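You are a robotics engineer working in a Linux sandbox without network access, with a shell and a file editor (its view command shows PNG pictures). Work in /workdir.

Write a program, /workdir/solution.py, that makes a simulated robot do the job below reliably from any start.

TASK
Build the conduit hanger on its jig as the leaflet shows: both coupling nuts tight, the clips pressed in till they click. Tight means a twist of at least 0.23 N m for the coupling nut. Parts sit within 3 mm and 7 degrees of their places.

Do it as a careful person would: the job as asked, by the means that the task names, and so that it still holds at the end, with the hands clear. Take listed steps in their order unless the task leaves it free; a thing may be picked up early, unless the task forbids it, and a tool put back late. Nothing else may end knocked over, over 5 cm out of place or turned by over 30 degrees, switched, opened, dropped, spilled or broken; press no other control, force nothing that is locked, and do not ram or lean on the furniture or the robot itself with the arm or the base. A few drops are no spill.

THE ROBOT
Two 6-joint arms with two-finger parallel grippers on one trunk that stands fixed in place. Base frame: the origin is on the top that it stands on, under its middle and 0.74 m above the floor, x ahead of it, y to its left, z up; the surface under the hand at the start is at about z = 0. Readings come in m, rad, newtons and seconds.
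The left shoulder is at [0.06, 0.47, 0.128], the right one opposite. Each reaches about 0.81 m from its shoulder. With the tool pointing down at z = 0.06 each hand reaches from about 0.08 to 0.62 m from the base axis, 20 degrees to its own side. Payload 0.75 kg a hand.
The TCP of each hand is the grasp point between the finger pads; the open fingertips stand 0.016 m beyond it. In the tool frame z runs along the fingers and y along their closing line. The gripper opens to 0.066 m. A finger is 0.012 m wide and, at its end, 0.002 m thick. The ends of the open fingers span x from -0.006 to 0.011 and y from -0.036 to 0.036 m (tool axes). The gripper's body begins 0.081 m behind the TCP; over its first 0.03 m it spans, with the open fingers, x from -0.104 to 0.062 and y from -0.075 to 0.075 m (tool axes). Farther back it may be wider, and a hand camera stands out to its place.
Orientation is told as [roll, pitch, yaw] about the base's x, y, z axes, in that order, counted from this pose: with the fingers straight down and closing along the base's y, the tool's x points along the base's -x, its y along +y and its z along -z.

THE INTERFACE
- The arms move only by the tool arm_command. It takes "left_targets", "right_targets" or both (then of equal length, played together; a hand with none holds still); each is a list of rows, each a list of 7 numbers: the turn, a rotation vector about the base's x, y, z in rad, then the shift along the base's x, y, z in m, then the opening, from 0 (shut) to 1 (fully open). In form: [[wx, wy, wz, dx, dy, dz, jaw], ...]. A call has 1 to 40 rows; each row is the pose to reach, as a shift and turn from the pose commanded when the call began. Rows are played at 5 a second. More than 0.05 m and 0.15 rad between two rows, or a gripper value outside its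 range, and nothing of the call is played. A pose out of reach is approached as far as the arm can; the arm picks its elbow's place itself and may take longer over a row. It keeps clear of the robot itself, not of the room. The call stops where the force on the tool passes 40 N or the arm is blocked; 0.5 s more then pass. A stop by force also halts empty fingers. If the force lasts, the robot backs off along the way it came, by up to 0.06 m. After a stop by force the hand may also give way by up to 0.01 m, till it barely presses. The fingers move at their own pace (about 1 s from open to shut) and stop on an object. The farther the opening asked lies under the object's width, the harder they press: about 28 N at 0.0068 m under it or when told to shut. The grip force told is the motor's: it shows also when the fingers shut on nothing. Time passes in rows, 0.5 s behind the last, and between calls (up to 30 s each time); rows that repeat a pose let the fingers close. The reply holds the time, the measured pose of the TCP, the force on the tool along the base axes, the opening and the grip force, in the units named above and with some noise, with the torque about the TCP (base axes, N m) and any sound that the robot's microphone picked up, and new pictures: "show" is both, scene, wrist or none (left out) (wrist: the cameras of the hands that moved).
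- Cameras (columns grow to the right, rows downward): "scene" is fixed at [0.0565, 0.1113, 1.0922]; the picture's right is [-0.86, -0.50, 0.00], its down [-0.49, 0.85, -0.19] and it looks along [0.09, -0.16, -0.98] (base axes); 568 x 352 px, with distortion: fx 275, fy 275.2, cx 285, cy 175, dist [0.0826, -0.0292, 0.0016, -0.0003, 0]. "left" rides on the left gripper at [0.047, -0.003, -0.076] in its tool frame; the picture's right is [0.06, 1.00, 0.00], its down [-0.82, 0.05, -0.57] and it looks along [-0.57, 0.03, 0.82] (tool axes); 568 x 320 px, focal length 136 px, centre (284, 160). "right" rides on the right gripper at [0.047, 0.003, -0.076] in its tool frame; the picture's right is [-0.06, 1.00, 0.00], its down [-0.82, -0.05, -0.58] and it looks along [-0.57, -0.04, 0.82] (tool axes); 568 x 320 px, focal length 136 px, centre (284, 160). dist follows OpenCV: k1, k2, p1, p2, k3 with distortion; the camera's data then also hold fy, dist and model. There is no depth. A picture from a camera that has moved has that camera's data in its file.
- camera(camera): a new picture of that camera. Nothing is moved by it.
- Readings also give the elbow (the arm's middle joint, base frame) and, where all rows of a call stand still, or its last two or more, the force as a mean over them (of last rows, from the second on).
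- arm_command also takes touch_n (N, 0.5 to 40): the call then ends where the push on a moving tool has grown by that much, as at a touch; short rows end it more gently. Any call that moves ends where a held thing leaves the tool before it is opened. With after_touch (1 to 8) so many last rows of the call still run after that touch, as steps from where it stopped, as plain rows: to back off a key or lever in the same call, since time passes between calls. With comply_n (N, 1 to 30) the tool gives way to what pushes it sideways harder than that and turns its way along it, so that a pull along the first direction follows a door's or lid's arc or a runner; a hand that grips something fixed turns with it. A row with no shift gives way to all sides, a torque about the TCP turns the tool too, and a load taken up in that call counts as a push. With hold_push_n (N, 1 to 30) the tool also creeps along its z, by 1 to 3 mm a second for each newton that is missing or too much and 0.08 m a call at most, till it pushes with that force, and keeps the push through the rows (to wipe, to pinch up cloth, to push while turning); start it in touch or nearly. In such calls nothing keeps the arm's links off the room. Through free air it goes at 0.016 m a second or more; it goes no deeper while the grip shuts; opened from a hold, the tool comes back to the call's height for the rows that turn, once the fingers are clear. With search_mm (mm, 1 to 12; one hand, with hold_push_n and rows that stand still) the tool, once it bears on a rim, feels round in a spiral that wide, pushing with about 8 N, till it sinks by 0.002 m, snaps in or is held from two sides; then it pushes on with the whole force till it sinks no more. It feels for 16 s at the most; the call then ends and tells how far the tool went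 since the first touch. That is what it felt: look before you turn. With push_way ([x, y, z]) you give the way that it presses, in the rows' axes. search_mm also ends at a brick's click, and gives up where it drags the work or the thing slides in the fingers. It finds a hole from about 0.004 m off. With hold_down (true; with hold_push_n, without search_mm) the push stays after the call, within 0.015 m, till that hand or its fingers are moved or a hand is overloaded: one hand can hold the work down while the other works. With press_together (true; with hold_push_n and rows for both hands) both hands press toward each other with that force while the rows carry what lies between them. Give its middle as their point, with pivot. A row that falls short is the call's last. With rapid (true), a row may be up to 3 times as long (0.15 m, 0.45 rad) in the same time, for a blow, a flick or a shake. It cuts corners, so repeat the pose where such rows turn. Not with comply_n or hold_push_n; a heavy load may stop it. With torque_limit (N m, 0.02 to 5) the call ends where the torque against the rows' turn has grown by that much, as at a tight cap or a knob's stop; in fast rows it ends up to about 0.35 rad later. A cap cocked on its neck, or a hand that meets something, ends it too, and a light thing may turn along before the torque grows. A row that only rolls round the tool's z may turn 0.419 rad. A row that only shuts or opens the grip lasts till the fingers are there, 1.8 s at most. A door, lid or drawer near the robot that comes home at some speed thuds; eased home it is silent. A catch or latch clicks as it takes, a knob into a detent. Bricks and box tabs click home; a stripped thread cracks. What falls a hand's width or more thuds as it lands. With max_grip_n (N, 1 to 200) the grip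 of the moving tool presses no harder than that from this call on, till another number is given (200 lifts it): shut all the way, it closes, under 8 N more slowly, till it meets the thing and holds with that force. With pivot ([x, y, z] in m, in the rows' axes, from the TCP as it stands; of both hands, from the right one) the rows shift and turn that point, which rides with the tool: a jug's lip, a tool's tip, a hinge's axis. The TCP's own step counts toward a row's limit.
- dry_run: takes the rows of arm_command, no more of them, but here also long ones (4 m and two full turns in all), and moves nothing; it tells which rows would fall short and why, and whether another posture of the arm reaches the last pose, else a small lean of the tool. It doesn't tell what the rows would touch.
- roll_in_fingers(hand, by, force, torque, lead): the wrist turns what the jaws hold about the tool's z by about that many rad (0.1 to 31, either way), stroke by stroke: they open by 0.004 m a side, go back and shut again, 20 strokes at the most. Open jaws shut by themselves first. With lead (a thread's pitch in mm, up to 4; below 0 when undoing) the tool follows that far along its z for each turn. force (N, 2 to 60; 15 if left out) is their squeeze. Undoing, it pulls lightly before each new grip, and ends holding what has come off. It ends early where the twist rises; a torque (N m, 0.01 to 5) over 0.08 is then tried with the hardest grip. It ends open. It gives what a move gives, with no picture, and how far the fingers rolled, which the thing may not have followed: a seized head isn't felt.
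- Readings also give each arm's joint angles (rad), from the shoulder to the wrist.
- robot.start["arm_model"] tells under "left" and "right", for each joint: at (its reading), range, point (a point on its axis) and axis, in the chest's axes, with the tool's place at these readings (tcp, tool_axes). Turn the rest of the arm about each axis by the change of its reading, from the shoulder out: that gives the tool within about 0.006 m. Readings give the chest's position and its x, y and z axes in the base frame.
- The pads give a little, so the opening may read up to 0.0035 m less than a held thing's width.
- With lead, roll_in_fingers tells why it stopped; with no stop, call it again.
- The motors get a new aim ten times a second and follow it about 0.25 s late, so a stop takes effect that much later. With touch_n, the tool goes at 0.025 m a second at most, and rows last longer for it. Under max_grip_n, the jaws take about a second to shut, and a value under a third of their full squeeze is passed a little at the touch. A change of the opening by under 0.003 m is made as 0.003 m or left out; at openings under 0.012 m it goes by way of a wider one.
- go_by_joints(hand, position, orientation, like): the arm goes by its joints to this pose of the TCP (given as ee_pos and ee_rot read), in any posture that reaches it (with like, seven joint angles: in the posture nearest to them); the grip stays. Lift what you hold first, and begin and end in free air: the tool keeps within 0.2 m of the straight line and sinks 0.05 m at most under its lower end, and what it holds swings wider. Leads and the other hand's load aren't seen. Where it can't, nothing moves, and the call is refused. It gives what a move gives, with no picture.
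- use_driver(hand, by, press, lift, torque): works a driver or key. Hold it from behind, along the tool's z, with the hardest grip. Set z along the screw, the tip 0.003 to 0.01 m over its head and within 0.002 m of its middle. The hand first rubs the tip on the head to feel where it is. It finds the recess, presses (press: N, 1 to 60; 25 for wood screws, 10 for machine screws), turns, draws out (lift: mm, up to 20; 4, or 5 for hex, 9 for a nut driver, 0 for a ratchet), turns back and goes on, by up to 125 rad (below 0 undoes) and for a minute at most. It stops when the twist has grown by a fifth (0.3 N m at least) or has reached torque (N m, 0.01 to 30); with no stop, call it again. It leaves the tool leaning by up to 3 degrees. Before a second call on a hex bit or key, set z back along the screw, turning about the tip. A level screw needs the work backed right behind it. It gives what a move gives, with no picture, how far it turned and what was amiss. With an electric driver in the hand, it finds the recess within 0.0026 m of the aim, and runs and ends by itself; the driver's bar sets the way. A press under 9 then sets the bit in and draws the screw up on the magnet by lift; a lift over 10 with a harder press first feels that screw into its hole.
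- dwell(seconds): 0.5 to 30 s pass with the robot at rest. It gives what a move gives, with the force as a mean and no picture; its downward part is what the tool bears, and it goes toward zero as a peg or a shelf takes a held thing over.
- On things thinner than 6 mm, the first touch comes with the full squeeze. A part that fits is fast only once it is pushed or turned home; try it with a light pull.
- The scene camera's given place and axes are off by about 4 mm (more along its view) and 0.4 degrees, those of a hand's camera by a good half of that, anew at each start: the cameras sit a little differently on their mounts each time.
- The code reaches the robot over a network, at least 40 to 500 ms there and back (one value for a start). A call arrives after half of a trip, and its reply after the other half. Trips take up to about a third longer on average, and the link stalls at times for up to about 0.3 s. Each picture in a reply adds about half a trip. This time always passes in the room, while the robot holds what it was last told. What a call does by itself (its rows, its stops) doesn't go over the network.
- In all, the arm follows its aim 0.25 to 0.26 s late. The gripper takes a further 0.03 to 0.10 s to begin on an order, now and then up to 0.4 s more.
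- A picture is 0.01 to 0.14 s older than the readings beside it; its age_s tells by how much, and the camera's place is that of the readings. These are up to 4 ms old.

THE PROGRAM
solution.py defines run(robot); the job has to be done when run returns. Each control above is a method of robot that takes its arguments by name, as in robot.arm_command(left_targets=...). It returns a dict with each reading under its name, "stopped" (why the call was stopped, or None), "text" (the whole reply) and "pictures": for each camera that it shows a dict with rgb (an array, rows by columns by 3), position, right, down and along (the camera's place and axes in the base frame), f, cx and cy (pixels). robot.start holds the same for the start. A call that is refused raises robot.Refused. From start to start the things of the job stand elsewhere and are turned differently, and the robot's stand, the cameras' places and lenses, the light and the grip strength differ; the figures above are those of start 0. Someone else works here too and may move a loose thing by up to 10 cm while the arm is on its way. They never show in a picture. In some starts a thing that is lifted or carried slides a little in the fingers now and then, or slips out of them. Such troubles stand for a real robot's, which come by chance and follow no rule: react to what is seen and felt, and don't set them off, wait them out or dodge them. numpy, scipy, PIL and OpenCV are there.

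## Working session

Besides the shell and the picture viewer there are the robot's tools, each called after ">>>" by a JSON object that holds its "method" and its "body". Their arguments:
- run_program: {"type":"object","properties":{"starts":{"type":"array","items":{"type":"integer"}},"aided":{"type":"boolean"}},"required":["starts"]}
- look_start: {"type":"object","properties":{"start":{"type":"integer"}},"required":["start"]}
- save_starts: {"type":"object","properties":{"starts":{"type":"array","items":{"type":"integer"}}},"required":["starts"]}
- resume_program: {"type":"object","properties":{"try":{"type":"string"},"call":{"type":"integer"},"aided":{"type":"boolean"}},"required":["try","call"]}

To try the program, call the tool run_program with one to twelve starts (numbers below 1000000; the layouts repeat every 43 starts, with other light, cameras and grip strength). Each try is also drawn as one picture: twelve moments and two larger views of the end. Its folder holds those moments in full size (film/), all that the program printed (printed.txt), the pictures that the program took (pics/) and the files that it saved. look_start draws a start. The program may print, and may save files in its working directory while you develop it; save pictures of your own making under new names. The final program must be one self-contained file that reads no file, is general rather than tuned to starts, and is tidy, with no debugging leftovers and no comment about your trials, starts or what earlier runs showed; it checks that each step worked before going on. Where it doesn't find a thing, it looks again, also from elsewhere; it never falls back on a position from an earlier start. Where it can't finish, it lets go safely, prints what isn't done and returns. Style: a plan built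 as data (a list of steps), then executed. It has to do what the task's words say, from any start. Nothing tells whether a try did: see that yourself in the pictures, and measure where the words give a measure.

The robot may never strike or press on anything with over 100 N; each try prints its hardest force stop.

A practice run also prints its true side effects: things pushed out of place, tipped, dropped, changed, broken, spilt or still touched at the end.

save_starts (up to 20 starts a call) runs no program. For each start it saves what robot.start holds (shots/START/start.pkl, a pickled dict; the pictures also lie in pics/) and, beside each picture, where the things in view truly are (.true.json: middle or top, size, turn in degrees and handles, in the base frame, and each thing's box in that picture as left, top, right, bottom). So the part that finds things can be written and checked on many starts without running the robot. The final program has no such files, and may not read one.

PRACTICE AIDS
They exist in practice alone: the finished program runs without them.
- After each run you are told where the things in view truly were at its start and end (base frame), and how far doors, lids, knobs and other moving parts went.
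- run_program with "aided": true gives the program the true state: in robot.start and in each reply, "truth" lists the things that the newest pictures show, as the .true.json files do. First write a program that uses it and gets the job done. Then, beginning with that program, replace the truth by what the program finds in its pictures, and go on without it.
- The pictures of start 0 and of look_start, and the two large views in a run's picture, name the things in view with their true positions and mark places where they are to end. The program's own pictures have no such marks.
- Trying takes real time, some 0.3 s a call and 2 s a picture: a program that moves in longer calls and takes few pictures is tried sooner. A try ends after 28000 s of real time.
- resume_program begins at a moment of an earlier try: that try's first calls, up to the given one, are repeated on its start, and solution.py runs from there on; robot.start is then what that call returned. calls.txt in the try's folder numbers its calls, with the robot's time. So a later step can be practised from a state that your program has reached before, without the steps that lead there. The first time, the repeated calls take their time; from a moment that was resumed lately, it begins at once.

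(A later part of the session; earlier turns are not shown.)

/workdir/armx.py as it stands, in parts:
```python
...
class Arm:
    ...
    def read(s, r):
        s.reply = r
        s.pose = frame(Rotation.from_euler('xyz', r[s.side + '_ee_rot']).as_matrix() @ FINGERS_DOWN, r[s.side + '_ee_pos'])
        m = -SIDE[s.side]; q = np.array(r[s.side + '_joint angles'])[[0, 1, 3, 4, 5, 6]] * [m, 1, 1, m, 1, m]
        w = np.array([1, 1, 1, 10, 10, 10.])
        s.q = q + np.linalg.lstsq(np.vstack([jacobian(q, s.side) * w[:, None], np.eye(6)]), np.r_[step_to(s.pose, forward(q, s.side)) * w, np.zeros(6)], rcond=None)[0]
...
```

```bash
cd /workdir; cat src/k_job.py; cat chaos.py
```

```text
# ---------------------------------------------------------------- the job

# A step names a part and its seat, in mm: the place along the jig, the height, how far short of that the lowering
# ends, and how far above there the part first meets its neighbours. Last comes the method that fits it.
Step = collections.namedtuple('Step', 'part along height short entry method')

PLAN = [
    Step('bolt', -125, 18.0, 0.0, 6.4, 'lay'),
    Step('bolt', 125, 18.0, 0.0, 6.4, 'lay'),
    Step('square washer', -125, 24.4, 2.7, 39.0, 'lay'),
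    Step('square washer', 125, 24.4, 2.7, 39.0, 'lay'),
    Step('strut', 0, 30.4, 0.0, 16.6, 'lay'),
    Step('saddle washer', -125, 40.8, 0.0, 14.6, 'lay'),
    Step('saddle washer', 125, 40.8, 0.0, 14.6, 'lay'),
    Step('coupling nut', -125, 56.8, 8.2, 1.0, 'screw'),
    Step('coupling nut', 125, 56.8, 8.2, 1.0, 'screw'),
    Step('small clip', -75, 43.4, 0.5, 7.5, 'press'),
    Step('large clip', -25, 43.4, 0.5, 7.5, 'press'),
    Step('large clip', 25, 43.4, 0.5, 7.5, 'press'),
    Step('small clip', 75, 43.4, 0.5, 7.5, 'press'),
]
MOST_TRIES = 17


def describe(step):
    return 'the %s at %+d mm' % (step.part, step.along)


class Builder(Fitter):
    """Works through the plan, and tries a step again where it did not work."""

    def __init__(self, robot):
        super().__init__(robot)
        self.done, self.doubts = {}, []

    def goal(self, step):
        return self.bench.jig @ shift(step.along * MM, 0, step.height * MM)

    def goals(self, step):
        """The poses to which a step's part may be lowered; a nut may come at any turn."""
        turns = (0, 20, 40) if KINDS[step.part].threaded else (0,)
        return [self.goal(step) @ frame(rot_z(turn * DEG), UP * step.short * MM) for turn in turns]

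    def loose(self, name=None):
        return [part for part in self.bench.parts if not part.fitted and name in (None, part.kind.name)]

    def move_aside(self, part):
        self.fetch(part, self.goals(next(step for step in PLAN if step.part == part.kind.name)), aside=True)

    def grip_cost(self, part, others):
        """How hard a part is to pick up among these others."""
        bench = copy.copy(self.bench)
        bench.parts = others
        return first_grips(self.arms, part, Relief(bench, part)).costs.min()

    def make_room(self):
        """Move those parts aside that the growing hanger would keep the hands from."""
        for part in self.loose():
            last = max(index for index, step in enumerate(PLAN) if step.part == part.kind.name)
            hanger = [Part(KINDS[step.part], self.goal(step)) for step in PLAN[:last]]
            note(part.kind.name[:3], '%.1f %.1f' % (self.grip_cost(part, self.bench.parts), self.grip_cost(part, hanger)), end='; ')
            if part in self.bench.parts and self.grip_cost(part, hanger) > self.grip_cost(part, self.bench.parts) + 3:
                try:
                    self.move_aside(part)
                except Trouble as trouble:
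                    print('A %s was not moved aside: %s.' % (part.kind.name, trouble))
                    self.empty_hands()

    def choose(self, step):
        """The loose part to use for a step, closely studied."""
        if not self.loose(step.part):
            self.search(step.part)
        place = self.goal(step)[:3, 3]
        part = min(self.loose(step.part), key=lambda part: length(part.middle - place) + 0.1 * part.tries)
        part.tries += 1
        if not part.studied:
            self.study(part)
        return part

    def unblock(self, part):
        """If a loose neighbour keeps the hands from a part, move it aside."""
        if np.isinf(self.grip_cost(part, self.bench.parts)):
            for other in self.loose():
                rest = [each for each in self.bench.parts if each is not other]
                if not part.lies_on(other) and np.isfinite(self.grip_cost(part, rest)):
                    part.studied = False
                    self.move_aside(other)
                    return

    def inspect(self):
        """Look at the uppermost parts that lie unfastened on the jig, and undo the steps of any that are displaced."""
        for step, part in list(self.done.items()):
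            covered = any(abs(later.along - step.along) * MM < max(part.kind.reach, other.kind.reach)
                          for later, other in self.done.items() if later.height > step.height)
            if step.method == 'lay' and not covered and not self.sits(part, self.two_looks(part.middle)):
                print('Displaced: %s.' % describe(step))
                part.fitted = part.studied = False
                del self.done[step]

    def lay(self, arm, step, target):
        return shift(z=-step.short * MM) @ self.seat(arm, target, step.entry * MM)

    def screw(self, arm, step, target):
        span = self.roll_range(arm, target[:3, 3] + UP * NUT_GRIP)
        turn = arm.joints(target @ inverse(arm.grasp))[5] - span[0]
        seat = self.lay(arm, step, nudged(target, np.r_[0, 0, turn, 0, 0, 0]))
        twist = self.screw_tight(arm, seat, span)
        print('The twist on %s came to %.2f N m.' % (describe(step), twist))
        if twist < TIGHT:
            self.doubts.append('%s may not be tight' % describe(step))
        return frame(rot_z(yaw_of(arm.pose) - np.pi / 2), seat[:3, 3])

    def press(self, arm, step, target):
        arm.clicked = False
        seat = self.lay(arm, step, target)
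        if not self.press_home(arm):
            arm.relax()
            self.go_straight(arm, shift(z=20 * MM) @ arm.pose, learn=False)
            raise Trouble('it did not click')
        return seat

    def fit(self, part, step):
        """Fetch a part, fit it, let go and check how it sits."""
        self.unblock(part)
        transfer = self.fetch(part, self.goals(step))
        arm = transfer.arm
        picture = self.let_go(arm, getattr(self, step.method)(arm, step, transfer.target))
        if not arm.anchored:
            arm.anchor()
        note(tell=part)
        if step.method == 'lay' and not self.sits(part, [picture, self.look_at(part.middle, [picture], arm)[1]]):
            raise Trouble('it does not sit in its place')

    def carry_out(self, step):
        part, goal = self.choose(step), self.goal(step)
        if step.method != 'lay' or not in_place(part.kind, part.pose, goal):
            self.fit(part, step)
        part.pose = frame(rot_z(yaw_of(part.pose)), goal[:3, 3]) if part.kind.threaded else goal
        part.fitted, self.done[step] = True, part

    def build(self):
        self.survey()
        self.make_room()
        tries = collections.Counter()
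        while len(self.done) < len(PLAN):
            step = next(step for step in PLAN if step not in self.done)
            note(step=step, builder=self)
            tries[step] += 1
            if tries[step] > MOST_TRIES:
                raise Trouble('%s did not work out' % describe(step))
            try:
                self.empty_hands()
                if tries[step] % 3 == 0:
                    self.inspect()
                else:
                    self.carry_out(step)
            except (Trouble, ValueError) as trouble:
                note(trace=trouble)
                print('Trouble with %s: %s.' % (describe(step), trouble))

    def withdraw(self):
        """Leave the hands empty and clear of the work."""
        for arm in self.arms:
            for _ in range(4):
                try:
                    if arm.held and arm.gap > EMPTY_GAP:
                        self.put_down(arm)
                    self.travel(arm, PARKING[arm.side])
                    break
                except Trouble as trouble:
                    print('Trouble withdrawing the %s arm: %s.' % (arm.side, trouble))


def run(robot):
    builder = Builder(robot)
    try:
        builder.build()
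    except Trouble as trouble:
        print('Giving up: %s.' % trouble)
    builder.withdraw()
    left = [describe(step) for step in PLAN if step not in builder.done] + builder.doubts
    print('Not done: %s.' % '; '.join(left) if left else 'The hanger is built.')
# practice only: lets go of carried parts on purpose, to exercise the recovery
MOST_TRIES = 11
_rng, _move = np.random.default_rng(), Looker.move
_ODDS = {'strut': 0.45, 'coupling nut': 0.16, 'bolt': 0.15, 'saddle washer': 0.15, 'square washer': 0.12}
def _chaos(self, arm, path, **options):
    part, drops = arm.held, _G.setdefault('drops', [])
    if part and arm.opening == 0 and arm.gap > EMPTY_GAP and len(path) > 3 and options.get('show') and drops.count(part.kind.name) < 1 + ('nut' in part.kind.name) and len(drops) < 5:
        at = np.array([carry(inverse(self.bench.jig), arm.tool_at(q, arm.errors)[:3, 3]) for q in path])
        over = np.nonzero((abs(at[:, 0]) < 0.2) & (abs(at[:, 1]) < 0.07))[0]
        if _rng.random() < _ODDS.get(part.kind.name, 0.1) * (1.5 if len(over) else 0.5):
            k = max(0, int(_rng.choice(over) if len(over) and _rng.random() < 0.8 else _rng.integers(len(path))) - 1)
            drops.append(part.kind.name); aims = arm.aims(path)[0]; aims = (aims + aims[-1:] * 3)[:k + 3]
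            if k > 20: arm.play(aims[:k - 20]); aims = aims[k - 20:]
            def rows(poses, start):
                out = Arm.rows(arm, poses, start)
                for row in out[arm.side + '_targets'][-3:]: row[6] = min(1, (arm.gap + 9 * MM) / FULL_GAP)
                return out
            arm.rows = rows; arm.play(aims); del arm.rows
            arm.set_jaws(0); print('{#%d CHAOS %s at %s jig %s gap %.1f}' % (_G['robot'].n, part.kind.name, arm.pose[:3, 3] * 1e3, carry(inverse(self.bench.jig), arm.pose[:3, 3])[:2] * 1e3, arm.gap * 1e3), end=' ')
            arm.aim, arm.anchored = arm.q.copy(), False; arm.reply['stopped'] = 'forced drop'
            self.heed(arm, False)
    _move(self, arm, path, **options)
Looker.move = _chaos
```

```bash
cd /workdir; python mk.py final; wc solution.py; grep -n -i "note\|chaos\|truth\|_G\b" solution.py | head; python -c "import ast;ast.parse(open('solution.py').read())"; cat mk.py
```

```text
2228 lines
  2228  13949 113931 solution.py
"""mk.py [run call] [last=N]  builds the dev solution (optionally resuming from a saved state); mk.py final builds the clean one"""
import sys,glob,zlib,base64,re
a=[x for x in sys.argv[1:] if '=' not in x]; o=dict(x.split('=') for x in sys.argv[1:] if '=' in x)
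s=''.join(open(f).read() for f in sorted(glob.glob('/workdir/src/*.py')))
if a==['final']:
    s=''.join(l for l in s.splitlines(True) if not l.strip().startswith('note('))
else:
    s+=open('/workdir/note.py').read()
    if a: s+="import zlib,base64; _G['call']=%d; _G['state']=zlib.decompress(base64.b64decode(%r))\n"%(int(a[1]),base64.b64encode(zlib.compress(open('/workdir/runs/%s/state%s.pkl'%tuple(a),'rb').read())))
    if 'last' in o: s+="_G['last']=%s\n"%o['last']
    if 'extra' in o: s+=open(o['extra']).read()
    s+=open('/workdir/rec.py').read()
open(o.get('out','/workdir/solution.py'),'w').write(s); compile(s,'solution.py','exec'); print(len(s.splitlines()),'lines')
```

```bash
cd /workdir; cat src/f_bench.py src/g_looking.py
```

```text
# ---------------------------------------------------------------- what stands on the table

CELL, MAP_CORNER, MAP_SHAPE = 2 * MM, np.array([-0.3, -0.85]), (600, 850)
PLACES = (np.moveaxis(np.indices(MAP_SHAPE), 0, -1) * CELL + MAP_CORNER).astype(np.float32)
CLUTTER_HEIGHT = 15 * MM


def cells(points):
    index = ((points[..., :2] - MAP_CORNER) / CELL + 0.5).astype(int)
    return index[..., 0].clip(0, MAP_SHAPE[0] - 1), index[..., 1].clip(0, MAP_SHAPE[1] - 1)


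def widened(image, radius):
    size = 2 * round(radius / CELL) + 1
    return cv2.dilate(image, cv2.getStructuringElement(cv2.MORPH_ELLIPSE, (size, size)))


def footprint(points):
    """A map of the points' convex hull."""
    mask = np.zeros(MAP_SHAPE, np.uint8)
    cv2.fillConvexPoly(mask, cv2.convexHull(np.stack(cells(points)[::-1], 1).astype(np.int32)), 1)
    return mask > 0


def rooms(points, *maps):
    """The least height of each set of points over each height map."""
    index = np.ravel_multi_index(cells(points), MAP_SHAPE)
    return np.array([(points[..., 2] - heights.take(index)).min(-1) for heights in maps])


class Part:
    def __init__(self, kind, pose):
        self.kind, self.pose, self.fitted, self.studied, self.support, self.tries = kind, pose, False, False, 1.0, 0

    @property
    def middle(self):
        return carry(self.pose, self.kind.solid.centre)

    @property
    def bottom(self):
        return carry(self.pose, self.kind.solid.corners)[:, 2].min()

    @property
    def item(self):
        return self.kind.solid, self.pose

    @property
    def askew(self):
        return self.kind.tilts(self.pose).min() > 8 * DEG

    @property
    def ground(self):
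        """A map of what the part covers."""
        return footprint(carry(self.pose, self.kind.solid.corners))

    def lies_on(self, other):
        return other.ground[cells(self.middle)] and self.middle[2] > other.middle[2]

    def rest_at(self, pose):
        """Take a fitted pose, but not one that reaches into the table."""
        self.pose = pose
        self.pose = shift(z=max(0.0, -self.bottom)) @ pose


class Relief:
    """Height maps of the obstacles, widened by little, more and much."""

    def __init__(self, bench, without=None):
        heights = np.zeros(MAP_SHAPE, np.float32)
        for solid, pose in bench.items(without) + bench.board():
            for prism in solid.prisms:
                corners = carry(pose, np.vstack(prism.rings))
                mask = footprint(corners)
                heights[mask] = np.maximum(heights[mask], corners[:, 2].max())
        self.tight, self.roomy, self.wide = (np.maximum(widened(heights, r * MM), bench.tall) for r in (2, 8, 16))
        self.doubtful = np.maximum(self.roomy, bench.clutter * np.float32(CLUTTER_HEIGHT))
        self.holder = bench.holder * np.float32(CLUTTER_HEIGHT)

    def cost(self, tools, gaps):
        """For tool poses: nothing in the open, more near obstacles, infinite where the hand would touch."""
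        points = placed(tools, opened(FINGERS, gaps))
        fingers = rooms(points, self.tight, self.roomy, self.doubtful, self.holder) < 0.7 * MM
        palm = rooms(placed(tools, PALM), self.roomy, self.wide, self.doubtful) < np.array([[6], [14], [8]]) * MM
        return np.where(fingers[0] | palm[0], np.inf, [0.5, 1, 8] @ fingers[1:] + [0.5, 3] @ palm[1:])


class Bench:
    """What is known of the table: the jig, the parts, the leaflet and where other things lie."""

    def __init__(self):
        self.jig, self.parts, self.leaflet = None, [], None
        self.tall = np.zeros(MAP_SHAPE, np.float32)
        self.clutter, self.holder, self.misleading = np.zeros((3, *MAP_SHAPE), bool)

    def missing(self, name):
        return max(0, STOCK[name] - sum(part.kind.name == name for part in self.parts))

    def board(self):
        return [] if self.jig is None else [(BOARD, self.jig)] + [(TAB, self.jig @ shift(x * MM)) for x in (-182, 182)]

    def pockets(self):
        return [] if self.jig is None else [(POCKET, self.jig @ shift(x)) for x in (-HALF_SPAN, HALF_SPAN)]

    def fitted(self):
        return [part.item for part in self.parts if part.fitted]

    def items(self, without=None):
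        return self.pockets() + [part.item for part in self.parts if part is not without]

    def known_things(self, ink=None):
        """What is masked out of a picture when a part is looked for: all things, or those that might show its ink."""
        labels = [(LABEL, self.jig @ shift(y=y * MM)) for y in (-29, 29)]
        items = [item for item in self.items() if ink in (None, item[0].ink)]
        return items + self.board()[1:] + labels + [(LEAFLET, self.leaflet)] + OWN_BODY

    def floors(self, place, likely):
        """The heights that a part at a place may rest on, beginning with some likely ones."""
        if footprint(carry(self.jig, BOARD.corners))[cells(place)]:
            likely = [height for height in likely if height > BOARD_TOP] + [BOARD_TOP, TRAY_FLOOR - MM]
        return likely + [float(Relief(self).tight[cells(place)])]

    def mind_ground(self, part):
        """Remember that something unknown lies under a part."""
        self.clutter |= widened(np.uint8(part.ground), 15 * MM) > 0

    def stand_leaflet(self, pose):
        """The leaflet stands like a tent, with its ridge along the y of its pose."""
        across, along = np.moveaxis(abs((PLACES - pose[:2, 3]) @ pose[:2, :2]), -1, 0) / MM
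        heights = LEAFLET_HEIGHT * MM * (1 - across / (LEAFLET_DEPTH / 2)) * (along < LEAFLET_WIDTH / 2)
        self.leaflet, self.tall = pose, widened(heights.clip(0).astype(np.float32), 14 * MM)

    def free_spots(self, relief, count=9):
        """The barest places in the middle of the table, spread out."""
        taken = (relief.tight > 0) | self.clutter
        distance = ndimage.distance_transform_edt(~taken) * CELL
        spots = spread_over((0.16, 0.46, 16), (-0.34, 0.34, 35))
        merit, chosen = np.minimum(distance[cells(spots)], 0.07) - 0.06 * abs(spots[:, 1]), []
        for _ in range(count):
            chosen.append(spots[merit.argmax()])
            merit[np.linalg.norm(spots - chosen[-1], axis=1) < 0.09] = -1
        return chosen


# ---------------------------------------------------------------- which postures the arms can take

def body_room(side, tools, q, gaps):
    """About how much nearer the robot lets the hand come to the arm's foot, its upper arm and the trunk."""
    balls = np.hstack([placed(tools, opened(FINGER_BALLS[:, :3], gaps)), placed(tools, PALM_BALLS[:, :3])])
    lean, near = q[:, 1] + 0.31, balls - shoulder(side)
    upper = np.stack([np.sin(lean) * np.cos(q[:, 0]), np.sin(lean) * np.sin(q[:, 0]), np.cos(lean)], 1)[:, None]
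    along = (near * upper).sum(2, keepdims=True).clip(0, length(UPPER_ARM))
    ahead, aside = near[..., 0].clip(0), abs(near[..., 1])
    out = np.max([ahead, aside, (ahead + aside) / np.sqrt(2)], 0) - 0.115
    distances = [np.maximum(out, 0.25 * out + balls[..., 2] - 0.095),
                 np.linalg.norm(near - along * upper, axis=2) - 0.055,
                 np.linalg.norm(balls[..., :2], axis=2) - 0.059]
    return (np.min(distances, 0) - np.r_[FINGER_BALLS[:, 3], PALM_BALLS[:, 3]]).min(1)


def posture_cost(arm, tools, gaps):
    """For tool poses: nothing at ease, more near a limit of the arm, infinite beyond it."""
    q = arm.joints(tools)
    inward = -SIDE[arm.side] * q[:, 0]
    with np.errstate(invalid='ignore'):
        margins = np.array([(1.325 - inward) / 0.08, (inward + 1.12) / 0.08, (1.18 - q[:, 1]) / 0.1,
                            (q[:, 2] - 0.5) / 0.4, (3.0 - q[:, 2]) / 0.1, (2.6 - abs(q[:, 3])) / 0.6,
                            (q[:, 4] - 0.3) / 0.3, (2.15 - q[:, 4]) / 0.15, (2.93 - abs(q[:, 5])) / 0.3,
                            (body_room(arm.side, tools, q, gaps) + 10 * MM) / (40 * MM),
                            (SIDE[arm.side] * tools[:, 1, 3] + 0.3) / 0.01])
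        costs = np.where((margins > 0).all(0), 1.5 * ((1 - margins).clip(0) ** 2).sum(0), np.inf)
    for tool in arm.shunned:
        near = np.linalg.norm(tools[:, :3, 3] - tool[:3, 3], axis=1) < 0.04
        same_line = abs(tools[:, :3, 1] @ tool[:3, 1]) > np.cos(12 * DEG)
        same_turn = abs(tools - tool).max((1, 2)) < 0.2
        costs += near * (1.5 * same_line + 4 * same_turn)
    return costs


def clear_way(arm, relief, postures):
    """Whether the hand and what it holds pass freely along straight joint moves through these postures."""
    q = np.array([step for a, b in zip(postures, postures[1:])
                  for step in np.linspace(a, b, 3 + int(abs(b - a) @ [40, 40, 30, 14, 14, 8]))])
    tools = np.array([arm.tool_at(each, arm.errors) for each in q])
    gap = max(arm.gap, arm.opening)
    hand = opened(FINGERS, gap)[0]
    if arm.held:
        hand = np.vstack([hand, carry(arm.grasp, arm.held.kind.skin)])
    hand = placed(tools, np.vstack([hand, PALM]))
    room, body = rooms(hand, np.maximum(relief.wide, CLUTTER_HEIGHT))[0], body_room(arm.side, tools, q, gap)
    drifts = [np.linalg.norm((hand - hand[k])[..., :2], axis=2).max(1) for k in (0, -1)]
    ample = (28 if arm.held and arm.held.kind.long else 10) * MM
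    needed = np.min([room[k] - 3 * MM + drift for k, drift in zip((0, -1), drifts)], 0).clip(None, ample)
    return (room > needed).all() and (body > min(0, body[0] - 2 * MM, body[-1] - 2 * MM)).all()


def route(arm, relief, goal):
    """Joint targets that lead to a pose: straight if that is free, else lifted, else by way of the open middle."""
    start, end = arm.pose, arm.joints(goal)
    if np.isnan(end).any():
        raise Trouble('a pose is beyond the %s arm' % arm.side)
    for detour, height in itertools.product((None, 0.3, 0.12), (0, 0.02, 0.04, 0.06, 0.09, 0.12, 0.16, 0.2)):
        level = min(start[2, 3], goal[2, 3]) + height
        postures = [arm.q] + [lifted(arm, pose, level - pose[2, 3]) for pose in (start, goal)] + [end]
        if detour:
            middle = arm.joints(tool_pose([0.31, detour * SIDE[arm.side], max(level, 0.14)]))
            postures.insert(2, np.r_[middle[:5], (arm.q[5] + end[5]) / 2])
        if clear_way(arm, relief, postures):
            return [q for a, b in zip(postures, postures[1:]) if abs(b - a).max() > 5e-3
                    for q in arm.swing(a, b) + [b]][:-1] or [end]
    raise Trouble('no free way for the %s arm' % arm.side)


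def lifted(arm, pose, rise):
    """The posture for a pose raised straight up, or as nearly so as the arm allows."""
    inward = (np.array([0.3, 0.25 * SIDE[arm.side], 0]) - pose[:3, 3]) * [1, 1, 0]
    rise = max(rise, 0)
    poses = np.array([shift(*(UP * rise * up + inward / length(inward) * rise * across)) @ pose
                      for up in (1, 0.6, 0.3) for across in (0, 0.3, 0.6)])
    usable = np.isfinite(posture_cost(arm, poses, arm.opening))
    return arm.joints(poses[usable.argmax()] if usable.any() else pose)


# ---------------------------------------------------------------- how to get a part to its place

REGRIP_COST = 3.0


class Choices:
    """For a part at one of several equal poses: the cost of each grip by each arm, and the tool's pose for it."""

    def __init__(self, arms, kind, poses, relief, usable=True, headroom=20 * MM):
        tools = (np.array(poses)[:, None, None] @ kind.twins[:, None] @ kind.grips).reshape(-1, len(kind.grips), 4, 4)
        level = (tools[..., 2, 2] < -np.cos(62 * DEG)) & (abs(tools[..., 2, 1]) < np.sin(24 * DEG)) & usable
        costs = np.full((len(arms), *level.shape), np.inf)
        gaps = np.broadcast_to(kind.widths + SPARE_GAP, level.shape)[level]
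        near = tools[level]
        back, above = near @ shift(z=-BACK_OFF), shift(z=headroom) @ near
        reach = np.array([posture_cost(arm, np.vstack([near, back, above]), np.tile(gaps, 3)).reshape(3, -1).max(0)
                          for arm in arms])
        some = np.isfinite(reach).any(0)
        reach[:, some] += np.max([relief.cost(near[some] @ shift(z=-share * BACK_OFF), gaps[some])
                                  for share in (0, 0.5)], 0)
        costs[:, level] = reach + 1.2 * (1 + near[:, 2, 2]) + 6 * near[:, 2, 1] ** 2
        self.costs, self.tools = costs.min(1) + kind.costs / 2, tools[costs.argmin(1), np.arange(len(kind.grips))]


class Transfer:
    """One pick and place: the arm, its tool's pose, the part's pose in its grip, and where the part is to be let go."""

    def __init__(self, arm, tool, grasp, width, skewed, target=None, final=False):
        self.arm, self.tool, self.grasp, self.width, self.skewed = arm, tool, grasp, width, skewed
        self.target, self.final, self.opening = target, final, min(FULL_GAP, width + SPARE_GAP)


def stages(arms, kind, spot, relief, usable):
    """The ways to put a part down at a spot between two grips."""
    for index, rest in enumerate(kind.rests[:2]):
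        period = 2 * np.pi / sum((rest @ twin @ inverse(rest))[2, 2] > 0.999 for twin in kind.twins)
        for yaw in np.arange(0, period - 0.01, np.pi / (12 if kind.long else 6)):
            pose = frame(rot_z(yaw), [*spot, 0]) @ rest
            under = cells(carry(pose, kind.skin))
            if not relief.wide[under].any() and not relief.doubtful[under].any():
                yield Choices(arms, kind, [pose], relief, usable & np.isin(kind.only_rest, (-1, index)))


def first_grips(arms, part, relief):
    kind = part.kind
    return Choices(arms, kind, [part.pose], relief, np.isin(kind.only_rest, (-1, kind.tilts(part.pose).argmin())))


def next_transfer(arms, bench, part, goals, aside=False):
    """The first pick and place of the cheapest sequence that brings a part to one of its goal poses.

    With aside, that first one takes the part to a bare spot elsewhere.
    """
    kind, relief = part.kind, Relief(bench, part)
    start = first_grips(arms, part, relief)
    ends = [Choices(arms, kind, goals, relief, kind.finishing, headroom=40 * MM)]
    usable = (kind.only_rest < 0) | (start.costs.min(0) < start.costs.min() + 0.5)
    spots = ([] if aside else [part.middle[:2]]) + bench.free_spots(relief)
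    for tried in range(len(spots) + 1):
        costs, onward = np.array([end.costs for end in ends]), np.r_[0, np.full(len(ends) - 1, np.inf)]
        for _ in range(4):
            holding = (costs + onward[:, None, None]).min(0)
            onward[1:] = (costs[1:] + np.where(kind.only_rest < 0, holding, np.inf)).min((1, 2)) + REGRIP_COST
        onward[0] = np.inf if aside else 0
        totals = start.costs + costs + onward[:, None, None]
        if tried == len(spots) or totals.min() <= start.costs.min() + REGRIP_COST + 0.6 * tried:
            break
        ends += stages(arms, kind, spots[tried], relief, usable)
    if not np.isfinite(totals.min()):
        return makeshift_transfer(arms, part, relief)
    end, arm, grip = np.unravel_index(totals.argmin(), totals.shape)
    grasp = inverse(kind.grips[grip])
    return Transfer(arms[arm], start.tools[arm, grip], grasp, kind.widths[grip], kind.only_rest[grip] >= 0,
                    ends[end].tools[arm, grip] @ grasp, end == 0)


def makeshift_transfer(arms, part, relief):
    """The best pinch across a part that lies so that no planned grip suits it."""
    points, tools, widths, costs = carry(part.pose, part.kind.solid.points), [], [], []
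    for yaw, pitch, offset, low in spread_over((0, 345 * DEG, 24), (-45 * DEG, 45 * DEG, 5), (-16 * MM, 16 * MM, 5),
                                               (part.bottom + 1.5 * MM, points[:, 2].max() - 3 * MM, 7)):
        tool = frame(rot_z(yaw), [*part.middle[:2], 0]) @ Kind.grip(low, offset, pitch, 0)
        between = carry(inverse(tool), points)
        between = between[(abs(between[:, 0] - PAD_MIDDLE) < PAD_HALF + MM) & (between[:, 2] < TIP)]
        if len(between) and EMPTY_GAP < np.ptp(between[:, 1]) < FULL_GAP - 8 * MM:
            one, other = (between[way * between[:, 1] > (way * between[:, 1]).max() - MM].mean(0) for way in (1, -1))
            tools.append(tool @ shift(y=(one[1] + other[1]) / 2))
            widths.append(np.ptp(between[:, 1]) + 2 * MM)
            depth, skew = TIP - max(one[2], other[2]), length((one - other)[::2])
            lever = length((carry(tool, (one + other) / 2) - part.middle)[:2])
            costs.append(6 * max(0, 1 - depth / (5 * MM)) + skew / (4 * MM) + lever / (10 * MM) + abs(pitch) / 2)
    tools, gaps = np.array(tools), np.minimum(np.array(widths) + SPARE_GAP, FULL_GAP)
    costs = [costs + relief.cost(tools, gaps) + posture_cost(arm, tools, gaps)
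             + posture_cost(arm, tools @ shift(z=-BACK_OFF), gaps) for arm in arms]
    if not np.isfinite(np.min(costs)):
        raise Trouble('no grip suits the %s' % part.kind.name)
    arm, best = np.unravel_index(np.argmin(costs), np.shape(costs))
    return Transfer(arms[arm], tools[best], inverse(tools[best]) @ part.pose, widths[best], True)


# ---------------------------------------------------------------- looking at things

ALONE = np.eye(4)
LEAST_SUPPORT, LEAST_LIKENESS = 0.13, 0.6
PARKING = {side: tool_pose([0.27, 0.5 * way, 0.22]) for side, way in SIDE.items()}


def yaws_of(kind, rest, step):
    """Turns about the upright, this far apart, that make a resting part look different."""
    period = 2 * np.pi / sum((rest @ twin @ inverse(rest))[2, 2] > 0.999 for twin in kind.twins)
    return np.arange(0, period - 0.01, step)


def refit(pictures, part, doubts, bench):
    """A part's pose fitted anew, given doubts about it as for spread_of."""
    solid, (tilt, turn, slide, rise) = part.kind.solid, doubts
    spread = spread_of(min(tilt, 0.15 / solid.radius), min(turn, 0.15 / solid.radius), slide, rise)
    return Fit(pictures, [(solid, ALONE)], part.pose, spread_about(spread, np.eye(3), part.middle, part.pose[:3, 3]),
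               bench.items(part))


def patch_for(pictures, solid, place, reach):
    return Patch(pictures, solid.ink, place, 1.2 * solid.radius + reach + 18 * MM, max(MM, solid.radius / 50))


def recognise(pictures, kinds, place, reach, bench, floors):
    """The best of all ways that one of these kinds could rest near a place: (likeness, part).

    The heights that it may rest on are tried in turn while the match is poor; the first is the likeliest. So are the
    kinds that are still missing on the bench.
    """
    solid, results = max((kind.solid for kind in kinds), key=lambda solid: solid.radius), []
    step = min(20 * DEG, 0.008 / solid.radius)
    for index, floor in enumerate(floors):
        if any(likeness > 1.05 for likeness, _ in results):
            break
        if any(abs(floor - tried) < 3 * MM for tried in floors[:index]):
            continue
        patch = patch_for(pictures, solid, [*place[:2], floor + 12 * MM], reach)
        guesses = [(*patch.match([(kind.solid, ALONE)], frame(rot_z(yaw), [*place[:2], floor]) @ rest, reach), kind)
                   for kind in kinds for rest in kind.rests for yaw in yaws_of(kind, rest, step)]
        for merit, pose, kind in sorted(guesses, key=lambda guess: -guess[0])[:3]:
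            fit = refit(pictures, Part(kind, pose), (0.2, 7, 1.5, 1), bench)
            doubt = 0.1 * (index > 0) + 0.15 * (not bench.missing(kind.name))
            results.append((merit + fit.support - doubt, Part(kind, fit.pose)))
    return max(results, key=lambda result: result[0])


def viewpoints(point):
    """Tool poses from which the hand's camera has a point in its free view, and the camera's offset from it."""
    tools = []
    for yaw, pitch, distance, aside in itertools.product(np.arange(12) * np.pi / 6, np.radians([0, -22, 22, -42, 42]),
                                                         (0.14, 0.18, 0.24, 0.31), (0, -0.5, 0.5)):
        tools.append(tool_pose(point, yaw, pitch) @ shift(0.12 * distance - 0.047, aside * distance, 0.076 - distance))
    tools = np.array(tools)
    return tools, placed(tools, np.array([[0.047, 0, -0.076]]))[:, 0] - point


class Looker:
    """Both arms and what they know of the table; moves them safely and takes pictures."""

    def __init__(self, robot):
        self.robot, self.bench = robot, Bench()
        self.arms = [Arm(robot, side) for side in SIDE]

    def heed(self, arm, went_through):
        """Raise Trouble if a move was stopped, after easing the arm off, or if it lost the held part."""
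        reason = arm.reply['stopped'] or 'a pose was out of reach'
        if not went_through:
            arm.follow(arm.swing(arm.q, lifted(arm, arm.pose, 15 * MM)), rest=1)
            arm.anchor()
            raise Trouble(reason)
        if arm.held and arm.gap < EMPTY_GAP:
            raise Trouble('it slipped out of the fingers')

    def move(self, arm, path, **options):
        self.heed(arm, arm.follow(path, **options))

    def way_to(self, arm, goal):
        """Park the other arm, and find a free way to a pose."""
        for other in self.arms:
            if other is not arm and length(other.pose[:3, 3] - PARKING[other.side][:3, 3]) > 0.04:
                self.move(other, route(other, Relief(self.bench, other.held), PARKING[other.side]), rest=0)
        return route(arm, Relief(self.bench, arm.held), goal)

    def travel(self, arm, goal, **options):
        with arm.trying(goal):
            self.move(arm, self.way_to(arm, goal), **options)

    def can_go(self, arm, first, *onward):
        """Whether the arm can travel to a pose and go on straight to others; near its body the robot is asked."""
        try:
            path = self.way_to(arm, first)
            for start, goal in zip((first, *onward), onward):
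                path += arm.line(goal, start)
        except Trouble:
            return False
        tools = np.array([forward(q, arm.side) for q in path])
        return body_room(arm.side, tools, np.array(path), arm.opening).min() > 30 * MM or arm.reaches(path)

    def view_costs(self, arm, point, earlier, nearest):
        tools, offsets = viewpoints(point)
        distances = np.linalg.norm(offsets, axis=1)
        ways = offsets / distances[:, None]
        costs = (posture_cost(arm, tools, FULL_GAP) + 12 * distances + 5 * (distances < nearest)
                 + 3 * (0.85 - ways[:, 2]).clip(0))
        for picture in earlier:
            before = picture.pose[:3, 3] - point
            costs += 9 * (ways @ before / length(before) - 0.75).clip(0)
        some, relief = np.isfinite(costs), Relief(self.bench)
        sights = point + offsets[some, None] * np.linspace(0.25, 1, 8)[:, None]
        hidden = rooms(sights, relief.tight)[0] < 0
        costs[some] += (relief.cost(shift(z=-18 * MM) @ tools[some], FULL_GAP) + 3 * hidden
                        + 0.25 * abs(arm.joints(tools[some]) - arm.q).max(1))
        return tools, costs

    def look_at(self, point, earlier=(), arm=None, nearest=0.0):
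        """A close picture of a point, from another side than the earlier ones: (arm, picture)."""
        arms = self.arms if arm is None else [arm]
        tools, costs = zip(*(self.view_costs(each, point, earlier, nearest) for each in arms))
        costs = np.array(costs) + [[0.6 * (length(each.pose[:3, 3] - point) > 0.25)] for each in arms]
        for which, index in zip(*np.unravel_index(np.argsort(costs, None)[:12], costs.shape)):
            arms[which].opening = FULL_GAP
            if np.isfinite(costs[which, index]) and self.can_go(arms[which], tools[which][index]):
                self.travel(arms[which], tools[which][index], rest=2, show='wrist')
                return arms[which], arms[which].picture()
        raise Trouble('a place cannot be looked at')

    def two_looks(self, point, arm=None):
        arm, first = self.look_at(point, arm=arm)
        return [first, self.look_at(point, [first], arm)[1]]
```

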